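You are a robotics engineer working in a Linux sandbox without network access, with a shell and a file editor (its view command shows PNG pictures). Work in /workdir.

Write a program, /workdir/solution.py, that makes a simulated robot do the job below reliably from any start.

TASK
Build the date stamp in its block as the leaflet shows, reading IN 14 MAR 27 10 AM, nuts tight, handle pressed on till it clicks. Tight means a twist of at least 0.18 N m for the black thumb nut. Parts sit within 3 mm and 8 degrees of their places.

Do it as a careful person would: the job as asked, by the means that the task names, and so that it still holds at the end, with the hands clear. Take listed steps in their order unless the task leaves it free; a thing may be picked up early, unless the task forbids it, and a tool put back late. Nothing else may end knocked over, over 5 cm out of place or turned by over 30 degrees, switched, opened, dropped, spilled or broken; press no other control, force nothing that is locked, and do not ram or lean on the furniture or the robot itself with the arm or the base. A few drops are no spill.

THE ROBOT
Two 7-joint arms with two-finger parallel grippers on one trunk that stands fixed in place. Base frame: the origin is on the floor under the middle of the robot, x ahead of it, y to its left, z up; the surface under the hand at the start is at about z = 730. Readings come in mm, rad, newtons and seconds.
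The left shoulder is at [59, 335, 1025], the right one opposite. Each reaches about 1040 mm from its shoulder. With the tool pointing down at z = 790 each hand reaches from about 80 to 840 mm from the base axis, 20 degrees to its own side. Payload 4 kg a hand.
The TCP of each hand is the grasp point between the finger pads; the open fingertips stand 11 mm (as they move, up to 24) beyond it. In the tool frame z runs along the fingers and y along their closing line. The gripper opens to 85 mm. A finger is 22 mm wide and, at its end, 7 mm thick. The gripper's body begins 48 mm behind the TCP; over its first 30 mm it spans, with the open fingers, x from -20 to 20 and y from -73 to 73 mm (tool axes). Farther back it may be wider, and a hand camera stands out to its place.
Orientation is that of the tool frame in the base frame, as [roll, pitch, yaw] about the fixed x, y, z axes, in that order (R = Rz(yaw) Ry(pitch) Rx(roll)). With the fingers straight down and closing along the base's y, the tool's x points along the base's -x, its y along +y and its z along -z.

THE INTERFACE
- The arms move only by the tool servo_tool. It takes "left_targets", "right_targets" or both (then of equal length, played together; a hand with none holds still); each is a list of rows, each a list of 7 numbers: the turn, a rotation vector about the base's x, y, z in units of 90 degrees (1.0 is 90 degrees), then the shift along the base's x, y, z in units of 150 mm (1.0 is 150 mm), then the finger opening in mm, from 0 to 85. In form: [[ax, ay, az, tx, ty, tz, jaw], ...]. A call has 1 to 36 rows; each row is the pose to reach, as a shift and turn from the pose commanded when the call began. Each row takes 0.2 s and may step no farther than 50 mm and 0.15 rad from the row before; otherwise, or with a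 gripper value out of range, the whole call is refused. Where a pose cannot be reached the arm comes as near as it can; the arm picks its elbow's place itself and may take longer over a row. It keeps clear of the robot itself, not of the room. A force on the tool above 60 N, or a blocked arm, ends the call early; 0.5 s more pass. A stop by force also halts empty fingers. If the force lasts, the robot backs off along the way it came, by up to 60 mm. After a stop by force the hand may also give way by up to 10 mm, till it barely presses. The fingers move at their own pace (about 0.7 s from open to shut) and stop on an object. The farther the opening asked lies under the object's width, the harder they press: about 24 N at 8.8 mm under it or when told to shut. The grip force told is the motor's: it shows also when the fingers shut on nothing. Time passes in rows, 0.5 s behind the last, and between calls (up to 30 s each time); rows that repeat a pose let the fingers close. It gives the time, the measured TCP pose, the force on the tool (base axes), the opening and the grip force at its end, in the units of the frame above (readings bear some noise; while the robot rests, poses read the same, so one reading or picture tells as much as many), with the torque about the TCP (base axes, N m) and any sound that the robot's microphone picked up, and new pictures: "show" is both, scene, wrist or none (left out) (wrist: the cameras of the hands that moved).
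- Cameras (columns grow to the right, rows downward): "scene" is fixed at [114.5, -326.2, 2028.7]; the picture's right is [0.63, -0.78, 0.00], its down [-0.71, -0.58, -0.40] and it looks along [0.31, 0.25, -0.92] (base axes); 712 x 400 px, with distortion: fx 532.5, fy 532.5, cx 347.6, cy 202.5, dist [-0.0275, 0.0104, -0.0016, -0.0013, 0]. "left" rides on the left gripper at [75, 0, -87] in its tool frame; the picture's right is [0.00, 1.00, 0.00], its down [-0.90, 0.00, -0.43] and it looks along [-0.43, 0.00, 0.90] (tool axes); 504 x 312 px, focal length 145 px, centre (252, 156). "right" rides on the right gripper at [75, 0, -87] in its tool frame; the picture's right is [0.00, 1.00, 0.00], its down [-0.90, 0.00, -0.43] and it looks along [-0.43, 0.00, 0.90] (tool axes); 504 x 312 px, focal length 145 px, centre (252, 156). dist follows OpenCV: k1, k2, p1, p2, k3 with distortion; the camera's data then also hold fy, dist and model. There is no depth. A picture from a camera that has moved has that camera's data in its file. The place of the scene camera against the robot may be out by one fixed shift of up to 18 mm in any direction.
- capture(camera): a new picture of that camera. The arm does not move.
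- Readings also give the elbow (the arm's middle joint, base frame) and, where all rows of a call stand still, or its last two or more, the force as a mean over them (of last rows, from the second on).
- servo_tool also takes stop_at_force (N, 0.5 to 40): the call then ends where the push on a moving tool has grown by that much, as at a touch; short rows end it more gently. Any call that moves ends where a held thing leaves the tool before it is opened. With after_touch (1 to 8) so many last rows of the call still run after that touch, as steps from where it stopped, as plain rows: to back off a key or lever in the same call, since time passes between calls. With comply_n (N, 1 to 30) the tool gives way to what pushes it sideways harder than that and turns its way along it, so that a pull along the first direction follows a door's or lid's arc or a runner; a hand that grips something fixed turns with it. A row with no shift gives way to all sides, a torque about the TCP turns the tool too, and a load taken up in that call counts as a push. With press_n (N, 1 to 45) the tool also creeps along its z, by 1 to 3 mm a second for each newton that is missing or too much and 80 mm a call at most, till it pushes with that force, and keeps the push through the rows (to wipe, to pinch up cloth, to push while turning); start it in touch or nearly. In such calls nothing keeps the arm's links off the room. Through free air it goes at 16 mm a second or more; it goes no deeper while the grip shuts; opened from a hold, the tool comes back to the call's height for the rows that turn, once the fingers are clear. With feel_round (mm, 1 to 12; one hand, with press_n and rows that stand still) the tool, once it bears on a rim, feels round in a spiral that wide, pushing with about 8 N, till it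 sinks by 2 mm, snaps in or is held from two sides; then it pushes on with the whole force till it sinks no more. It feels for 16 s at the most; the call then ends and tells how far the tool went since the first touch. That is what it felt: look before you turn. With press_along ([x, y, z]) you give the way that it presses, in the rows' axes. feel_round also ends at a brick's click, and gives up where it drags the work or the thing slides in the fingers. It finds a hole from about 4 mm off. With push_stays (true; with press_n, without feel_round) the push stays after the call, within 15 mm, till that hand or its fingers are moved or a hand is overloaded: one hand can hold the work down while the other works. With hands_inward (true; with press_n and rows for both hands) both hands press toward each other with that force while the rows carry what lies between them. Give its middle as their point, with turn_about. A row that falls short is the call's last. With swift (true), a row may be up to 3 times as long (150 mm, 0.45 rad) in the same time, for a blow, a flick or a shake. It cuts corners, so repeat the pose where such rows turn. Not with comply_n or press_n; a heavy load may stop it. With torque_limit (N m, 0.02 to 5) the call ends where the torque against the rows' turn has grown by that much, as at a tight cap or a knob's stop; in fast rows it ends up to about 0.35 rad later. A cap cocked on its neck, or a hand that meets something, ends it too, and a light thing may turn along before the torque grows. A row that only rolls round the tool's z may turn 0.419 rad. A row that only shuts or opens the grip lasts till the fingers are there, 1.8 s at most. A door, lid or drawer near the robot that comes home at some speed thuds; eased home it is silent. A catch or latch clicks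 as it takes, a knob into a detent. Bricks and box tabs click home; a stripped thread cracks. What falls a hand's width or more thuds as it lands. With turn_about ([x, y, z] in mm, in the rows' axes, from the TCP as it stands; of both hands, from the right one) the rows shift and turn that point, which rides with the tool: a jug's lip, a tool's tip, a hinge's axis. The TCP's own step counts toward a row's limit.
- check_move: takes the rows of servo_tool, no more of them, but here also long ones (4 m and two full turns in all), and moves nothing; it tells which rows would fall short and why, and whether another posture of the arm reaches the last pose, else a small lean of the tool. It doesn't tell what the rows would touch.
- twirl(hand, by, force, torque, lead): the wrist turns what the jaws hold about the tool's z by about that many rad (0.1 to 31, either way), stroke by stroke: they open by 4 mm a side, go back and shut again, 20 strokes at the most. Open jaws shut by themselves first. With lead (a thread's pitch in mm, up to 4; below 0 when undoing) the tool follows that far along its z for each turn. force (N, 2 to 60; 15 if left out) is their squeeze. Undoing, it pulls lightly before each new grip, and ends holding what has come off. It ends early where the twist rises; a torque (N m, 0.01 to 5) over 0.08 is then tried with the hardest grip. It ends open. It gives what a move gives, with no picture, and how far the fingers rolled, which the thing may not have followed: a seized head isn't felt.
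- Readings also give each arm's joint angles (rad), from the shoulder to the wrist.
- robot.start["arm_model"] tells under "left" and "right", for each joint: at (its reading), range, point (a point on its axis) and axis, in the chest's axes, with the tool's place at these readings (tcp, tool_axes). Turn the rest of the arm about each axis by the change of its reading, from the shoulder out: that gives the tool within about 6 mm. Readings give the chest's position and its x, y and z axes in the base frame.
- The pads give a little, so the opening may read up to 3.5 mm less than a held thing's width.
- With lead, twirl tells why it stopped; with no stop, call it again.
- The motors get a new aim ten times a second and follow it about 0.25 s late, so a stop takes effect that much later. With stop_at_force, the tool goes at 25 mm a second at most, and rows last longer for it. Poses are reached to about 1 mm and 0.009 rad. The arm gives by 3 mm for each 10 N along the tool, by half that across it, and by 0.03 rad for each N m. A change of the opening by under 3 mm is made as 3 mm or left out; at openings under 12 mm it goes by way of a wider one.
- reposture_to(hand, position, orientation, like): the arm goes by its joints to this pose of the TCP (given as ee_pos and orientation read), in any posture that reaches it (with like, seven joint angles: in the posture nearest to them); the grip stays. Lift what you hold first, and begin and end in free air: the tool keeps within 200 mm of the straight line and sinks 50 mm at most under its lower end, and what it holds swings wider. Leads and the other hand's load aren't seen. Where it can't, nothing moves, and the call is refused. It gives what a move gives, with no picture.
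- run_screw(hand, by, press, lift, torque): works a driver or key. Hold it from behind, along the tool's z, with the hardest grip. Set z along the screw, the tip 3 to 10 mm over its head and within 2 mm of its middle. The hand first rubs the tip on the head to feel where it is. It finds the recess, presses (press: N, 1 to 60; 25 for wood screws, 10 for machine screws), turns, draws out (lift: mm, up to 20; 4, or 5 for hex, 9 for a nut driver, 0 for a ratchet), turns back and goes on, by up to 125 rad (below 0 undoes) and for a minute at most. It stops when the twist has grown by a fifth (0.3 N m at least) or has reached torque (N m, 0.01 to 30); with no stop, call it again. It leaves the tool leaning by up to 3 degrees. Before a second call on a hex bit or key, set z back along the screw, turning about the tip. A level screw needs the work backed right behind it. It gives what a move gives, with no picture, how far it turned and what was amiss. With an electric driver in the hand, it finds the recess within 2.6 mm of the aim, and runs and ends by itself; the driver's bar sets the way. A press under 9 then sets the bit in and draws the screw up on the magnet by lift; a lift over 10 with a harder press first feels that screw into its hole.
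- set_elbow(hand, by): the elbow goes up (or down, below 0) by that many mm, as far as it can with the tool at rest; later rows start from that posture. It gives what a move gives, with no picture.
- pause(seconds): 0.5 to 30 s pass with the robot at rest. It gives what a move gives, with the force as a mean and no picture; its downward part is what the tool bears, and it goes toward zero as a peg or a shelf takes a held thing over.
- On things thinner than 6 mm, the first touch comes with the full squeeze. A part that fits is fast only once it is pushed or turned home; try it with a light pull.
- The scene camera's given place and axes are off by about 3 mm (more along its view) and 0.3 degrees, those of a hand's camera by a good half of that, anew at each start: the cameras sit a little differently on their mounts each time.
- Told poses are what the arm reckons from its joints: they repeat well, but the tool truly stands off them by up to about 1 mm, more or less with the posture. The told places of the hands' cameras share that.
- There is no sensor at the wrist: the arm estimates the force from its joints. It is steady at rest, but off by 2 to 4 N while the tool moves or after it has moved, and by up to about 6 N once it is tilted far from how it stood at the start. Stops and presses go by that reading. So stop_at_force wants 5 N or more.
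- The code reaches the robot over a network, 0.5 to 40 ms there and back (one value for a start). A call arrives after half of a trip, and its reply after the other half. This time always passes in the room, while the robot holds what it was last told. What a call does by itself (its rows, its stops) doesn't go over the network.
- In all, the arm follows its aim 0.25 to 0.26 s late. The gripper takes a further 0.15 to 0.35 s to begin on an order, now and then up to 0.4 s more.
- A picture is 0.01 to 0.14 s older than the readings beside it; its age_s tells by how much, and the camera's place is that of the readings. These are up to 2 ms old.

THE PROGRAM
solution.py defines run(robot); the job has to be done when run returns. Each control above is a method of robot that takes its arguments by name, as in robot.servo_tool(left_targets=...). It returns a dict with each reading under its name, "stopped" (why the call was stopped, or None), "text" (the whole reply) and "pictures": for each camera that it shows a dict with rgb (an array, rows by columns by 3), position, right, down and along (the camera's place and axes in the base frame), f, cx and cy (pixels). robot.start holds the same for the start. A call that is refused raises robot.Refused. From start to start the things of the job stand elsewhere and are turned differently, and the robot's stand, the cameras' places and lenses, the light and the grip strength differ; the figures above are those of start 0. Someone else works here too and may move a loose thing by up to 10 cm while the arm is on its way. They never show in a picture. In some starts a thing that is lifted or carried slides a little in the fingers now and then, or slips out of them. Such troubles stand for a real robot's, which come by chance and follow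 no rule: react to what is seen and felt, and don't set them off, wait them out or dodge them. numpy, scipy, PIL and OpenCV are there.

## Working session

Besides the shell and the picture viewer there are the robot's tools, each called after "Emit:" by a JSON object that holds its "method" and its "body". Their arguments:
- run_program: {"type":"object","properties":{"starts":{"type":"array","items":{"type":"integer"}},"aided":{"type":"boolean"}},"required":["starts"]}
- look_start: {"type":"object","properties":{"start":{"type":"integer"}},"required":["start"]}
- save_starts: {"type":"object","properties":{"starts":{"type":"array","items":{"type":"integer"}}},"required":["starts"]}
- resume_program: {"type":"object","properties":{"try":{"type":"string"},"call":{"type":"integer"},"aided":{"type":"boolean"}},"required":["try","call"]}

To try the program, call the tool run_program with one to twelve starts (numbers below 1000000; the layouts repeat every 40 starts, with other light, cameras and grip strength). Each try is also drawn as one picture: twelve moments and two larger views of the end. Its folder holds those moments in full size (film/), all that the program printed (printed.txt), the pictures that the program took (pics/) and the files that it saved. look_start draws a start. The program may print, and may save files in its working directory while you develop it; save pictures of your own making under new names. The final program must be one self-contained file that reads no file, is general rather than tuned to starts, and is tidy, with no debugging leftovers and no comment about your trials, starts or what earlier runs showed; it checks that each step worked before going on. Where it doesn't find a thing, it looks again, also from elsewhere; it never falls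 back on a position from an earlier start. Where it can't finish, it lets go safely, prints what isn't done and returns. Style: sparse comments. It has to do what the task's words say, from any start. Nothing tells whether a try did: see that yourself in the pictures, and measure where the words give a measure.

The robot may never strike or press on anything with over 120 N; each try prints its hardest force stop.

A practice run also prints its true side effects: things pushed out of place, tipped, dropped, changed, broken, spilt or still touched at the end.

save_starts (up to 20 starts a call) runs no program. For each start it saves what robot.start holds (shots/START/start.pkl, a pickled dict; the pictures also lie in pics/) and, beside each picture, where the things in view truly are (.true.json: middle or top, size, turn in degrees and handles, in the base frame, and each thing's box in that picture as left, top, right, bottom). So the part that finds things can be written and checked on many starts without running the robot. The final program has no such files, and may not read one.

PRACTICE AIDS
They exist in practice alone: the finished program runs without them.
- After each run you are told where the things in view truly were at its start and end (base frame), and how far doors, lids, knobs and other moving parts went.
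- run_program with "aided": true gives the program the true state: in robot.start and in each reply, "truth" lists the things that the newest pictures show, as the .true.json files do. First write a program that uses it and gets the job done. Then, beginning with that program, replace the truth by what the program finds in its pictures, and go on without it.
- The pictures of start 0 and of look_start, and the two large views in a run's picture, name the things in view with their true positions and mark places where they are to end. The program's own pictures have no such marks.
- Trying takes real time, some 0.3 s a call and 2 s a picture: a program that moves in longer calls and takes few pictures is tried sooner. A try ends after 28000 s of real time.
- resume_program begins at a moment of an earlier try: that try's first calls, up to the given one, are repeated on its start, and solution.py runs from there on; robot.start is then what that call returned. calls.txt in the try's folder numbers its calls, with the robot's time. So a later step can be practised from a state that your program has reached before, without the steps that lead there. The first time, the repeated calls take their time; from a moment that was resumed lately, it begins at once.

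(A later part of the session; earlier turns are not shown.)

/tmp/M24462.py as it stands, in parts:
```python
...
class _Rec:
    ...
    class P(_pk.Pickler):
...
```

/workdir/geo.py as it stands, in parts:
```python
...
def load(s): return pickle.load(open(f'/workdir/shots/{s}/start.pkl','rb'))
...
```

View /workdir/v/dates.png

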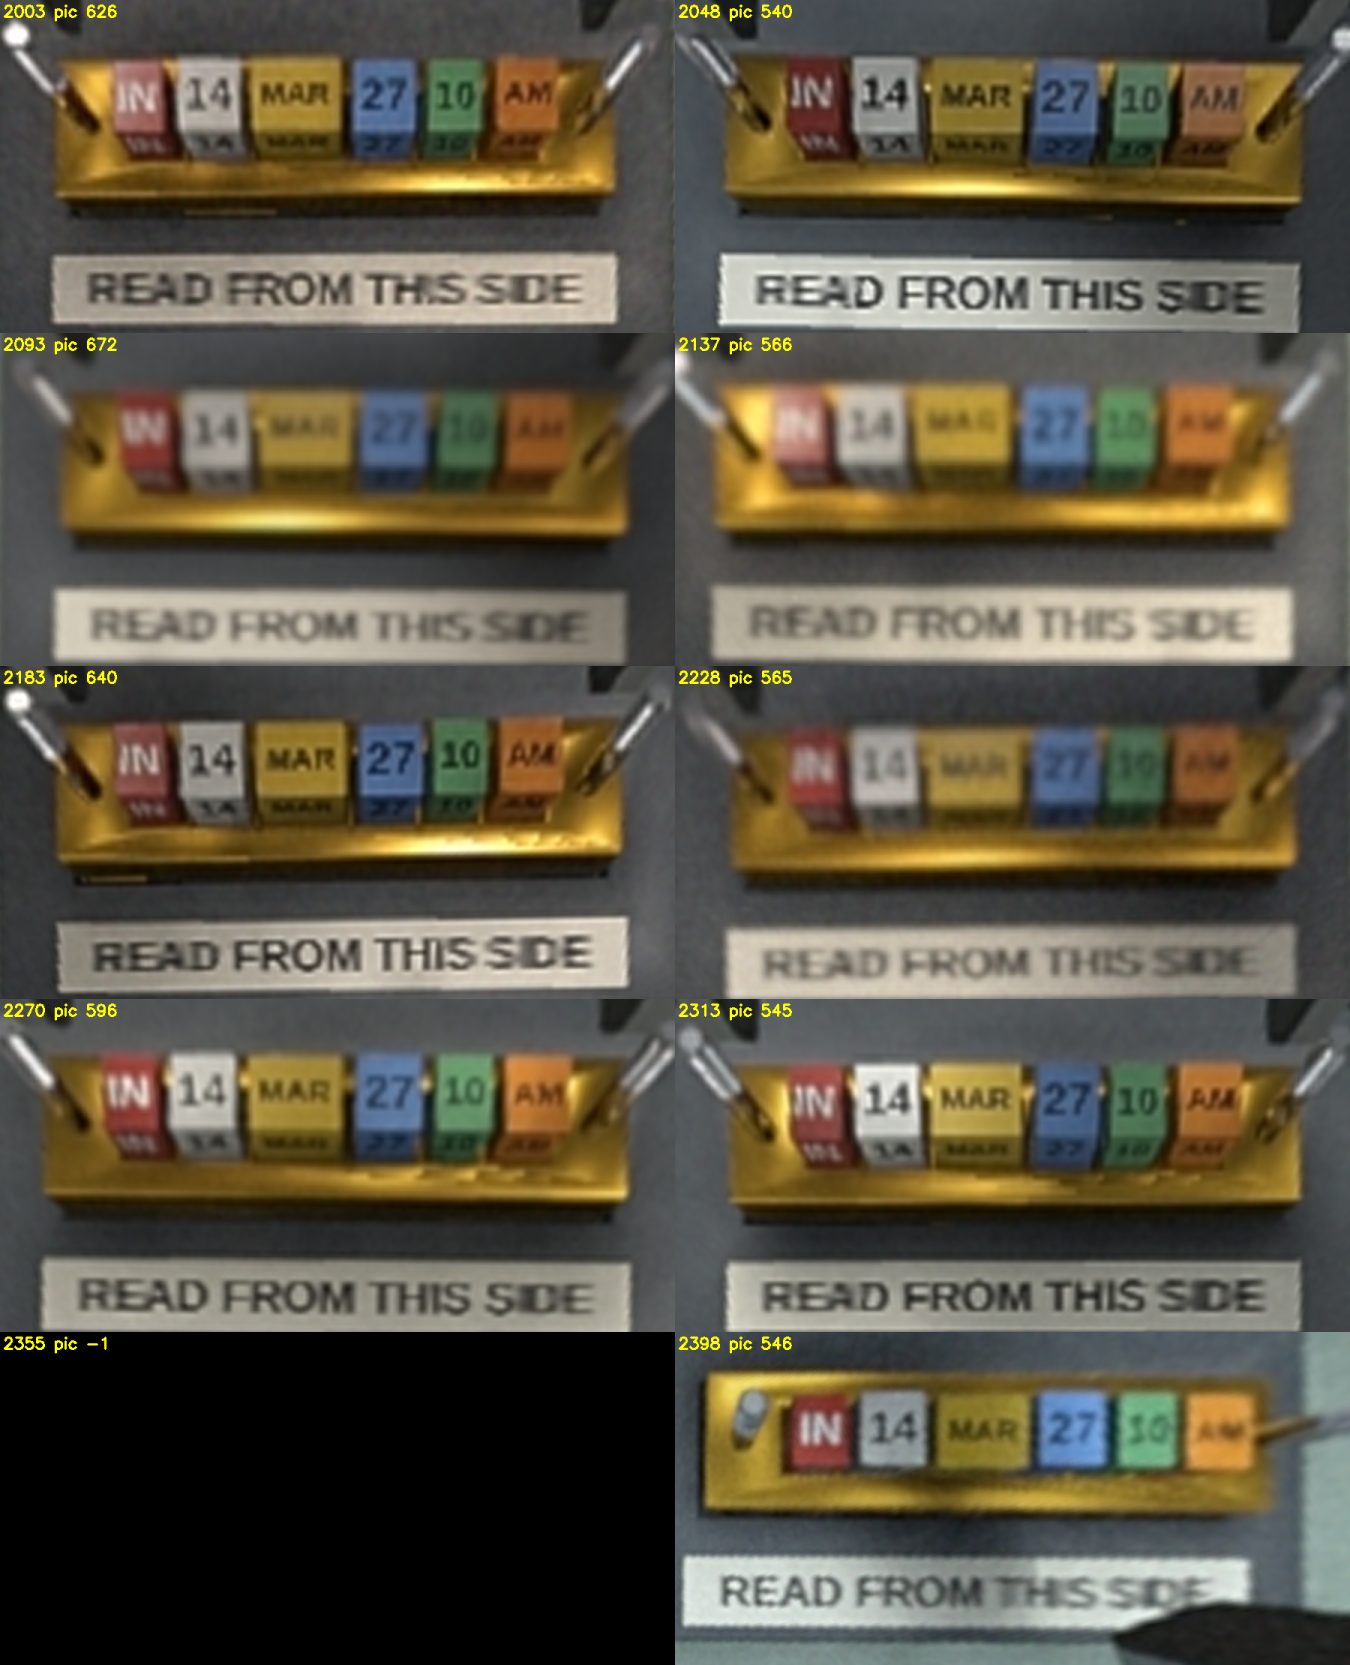

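View /workdir/v/a.png

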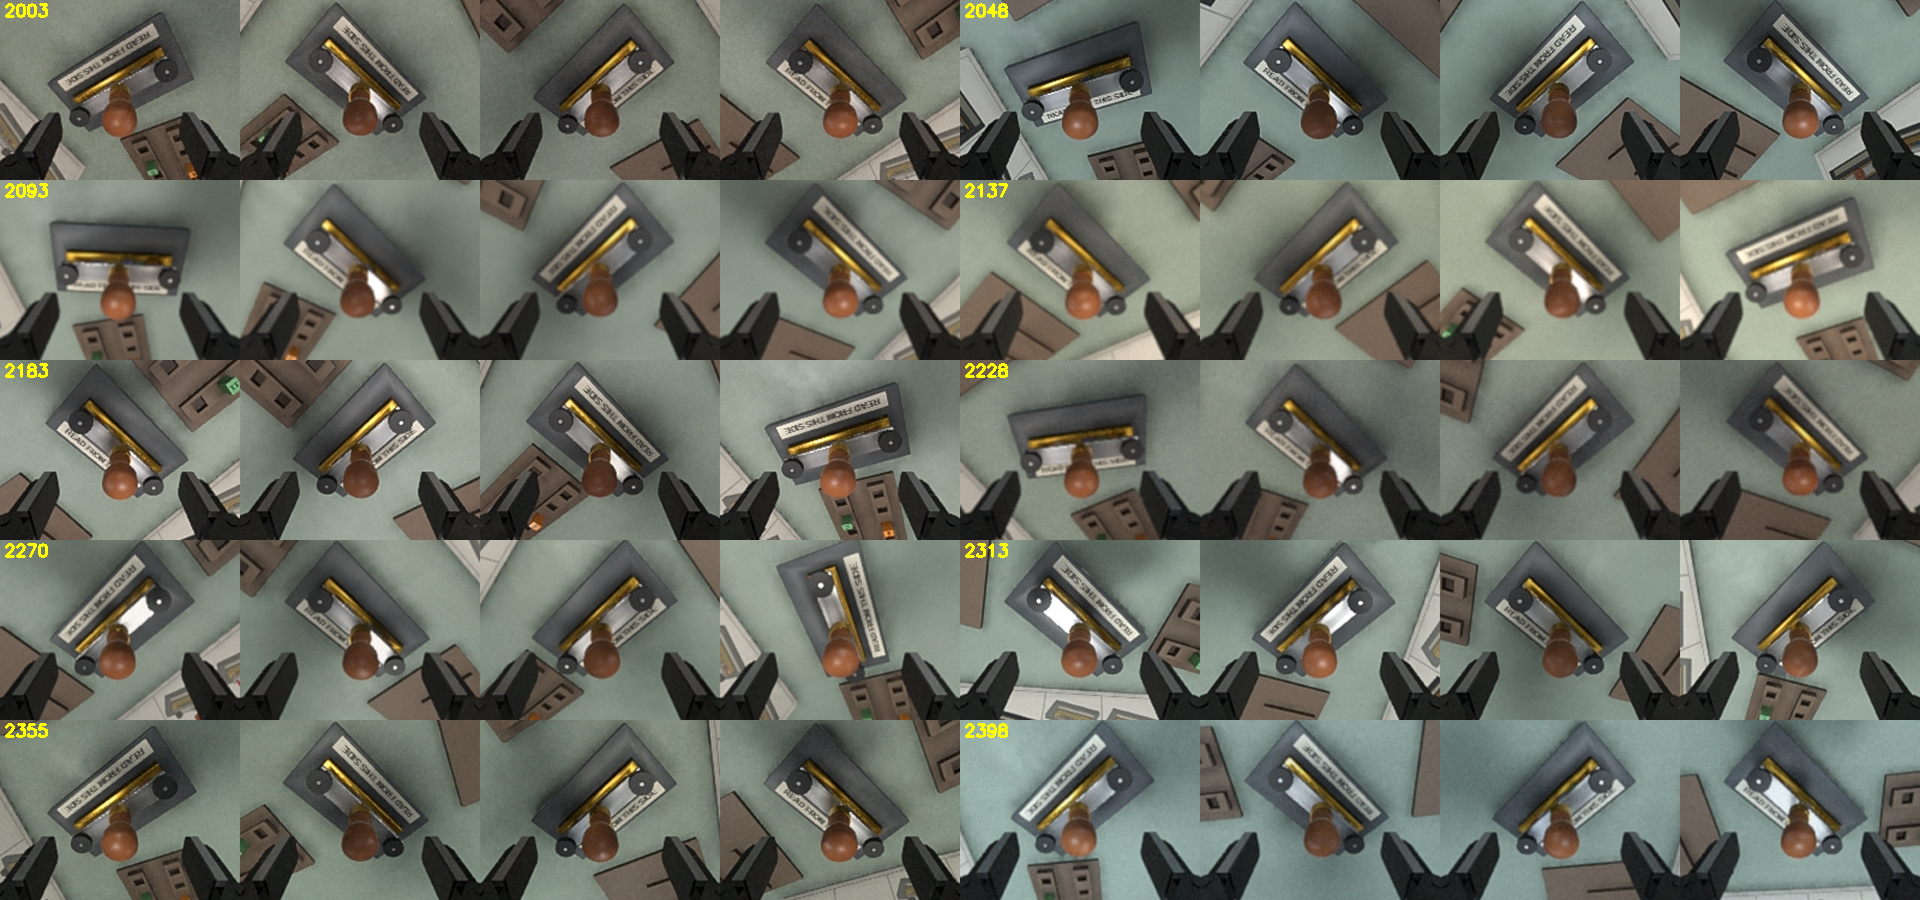

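```bash
cd /workdir && python - <<'EOF'
import glob,json,cv2,numpy as np,os
x,y,yaw=661,-87,16;c,sn=np.cos(np.radians(yaw)),np.sin(np.radians(yaw))
a,b=np.meshgrid(np.arange(-75,75,1/4),np.arange(22,-52,-1/4));w=np.dstack([x+c*a-sn*b,y+sn*a+c*b,0*a+774]);out=[]
for p in sorted(glob.glob('runs/035_start2355/pics/*_right.png'),key=lambda p:int(os.path.basename(p).split('_')[0])):
    j=json.load(open(p[:-3]+'json'));P=np.array(j['position']);R=np.array([j['right'],j['down'],j['along']]).T
    if np.hypot(P[0]-x,P[1]-y)>130 or P[2]>930 or -(-sn*(P[0]-x)+c*(P[1]-y))<40: continue
    l=(w-P)@R;uv=(l[...,:2]/np.maximum(l[...,2:],5)*j['f']+[j['cx']-.5,j['cy']-.5]).astype(np.float32)
    im=cv2.remap(cv2.imread(p),uv,None,cv2.INTER_CUBIC);cv2.putText(im,os.path.basename(p),(4,20),0,.6,(0,255,255),2);out.append(im)
out=out[-8:];cv2.imwrite('v/dates.png',np.vstack([np.hstack(out[i:i+2]) for i in range(0,8,2)]))
EOF
grep -h "Trying" runs/035*/printed.txt | sort | uniq -c; grep -c "slipped" runs/035*/printed.txt; cmp solution.py final_v1.py && echo unchanged
```

```text
      1 Trying again: the blue slug slipped out of the fingers.
      2 Trying again: the green slug slipped out of the fingers.
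      1 Trying again: the grip on the clamp bar reads 16 mm.
      1 Trying again: the grip on the clamp bar reads 18 mm.
      1 Trying again: the handle is not where it was seen.
      3 Trying again: the orange slug slipped out of the fingers.
      2 Trying again: the red slug slipped out of the fingers.
runs/035_start2003/printed.txt:0
runs/035_start2048/printed.txt:0
runs/035_start2093/printed.txt:2
runs/035_start2137/printed.txt:0
runs/035_start2183/printed.txt:4
runs/035_start2228/printed.txt:2
runs/035_start2270/printed.txt:0
runs/035_start2313/printed.txt:0
runs/035_start2355/printed.txt:0
runs/035_start2398/printed.txt:0
unchanged
```

View /workdir/v/dates.png

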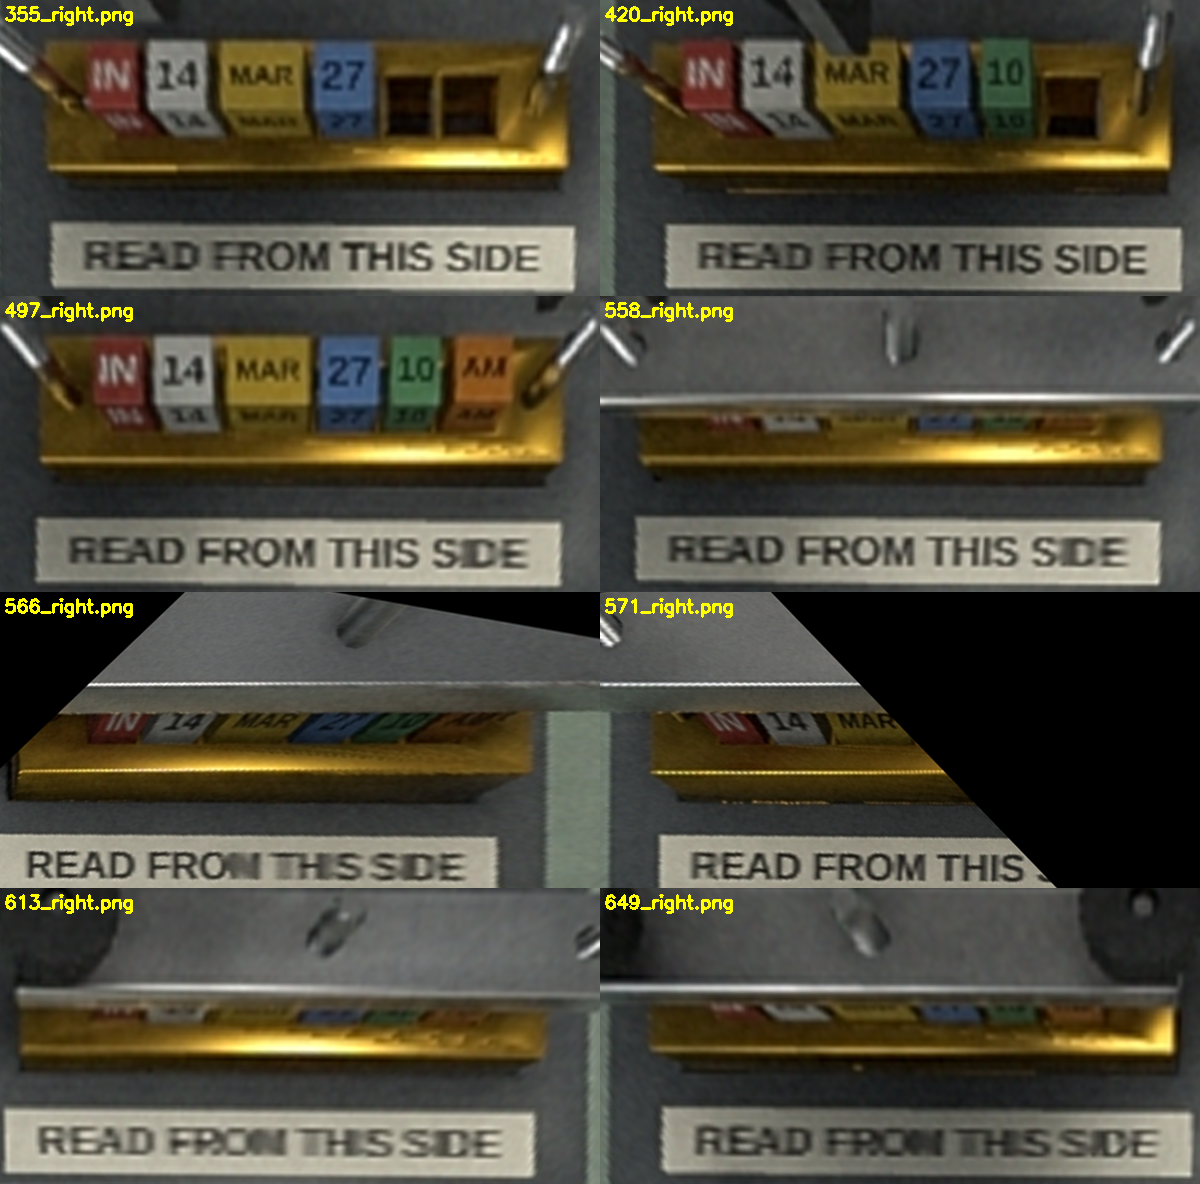

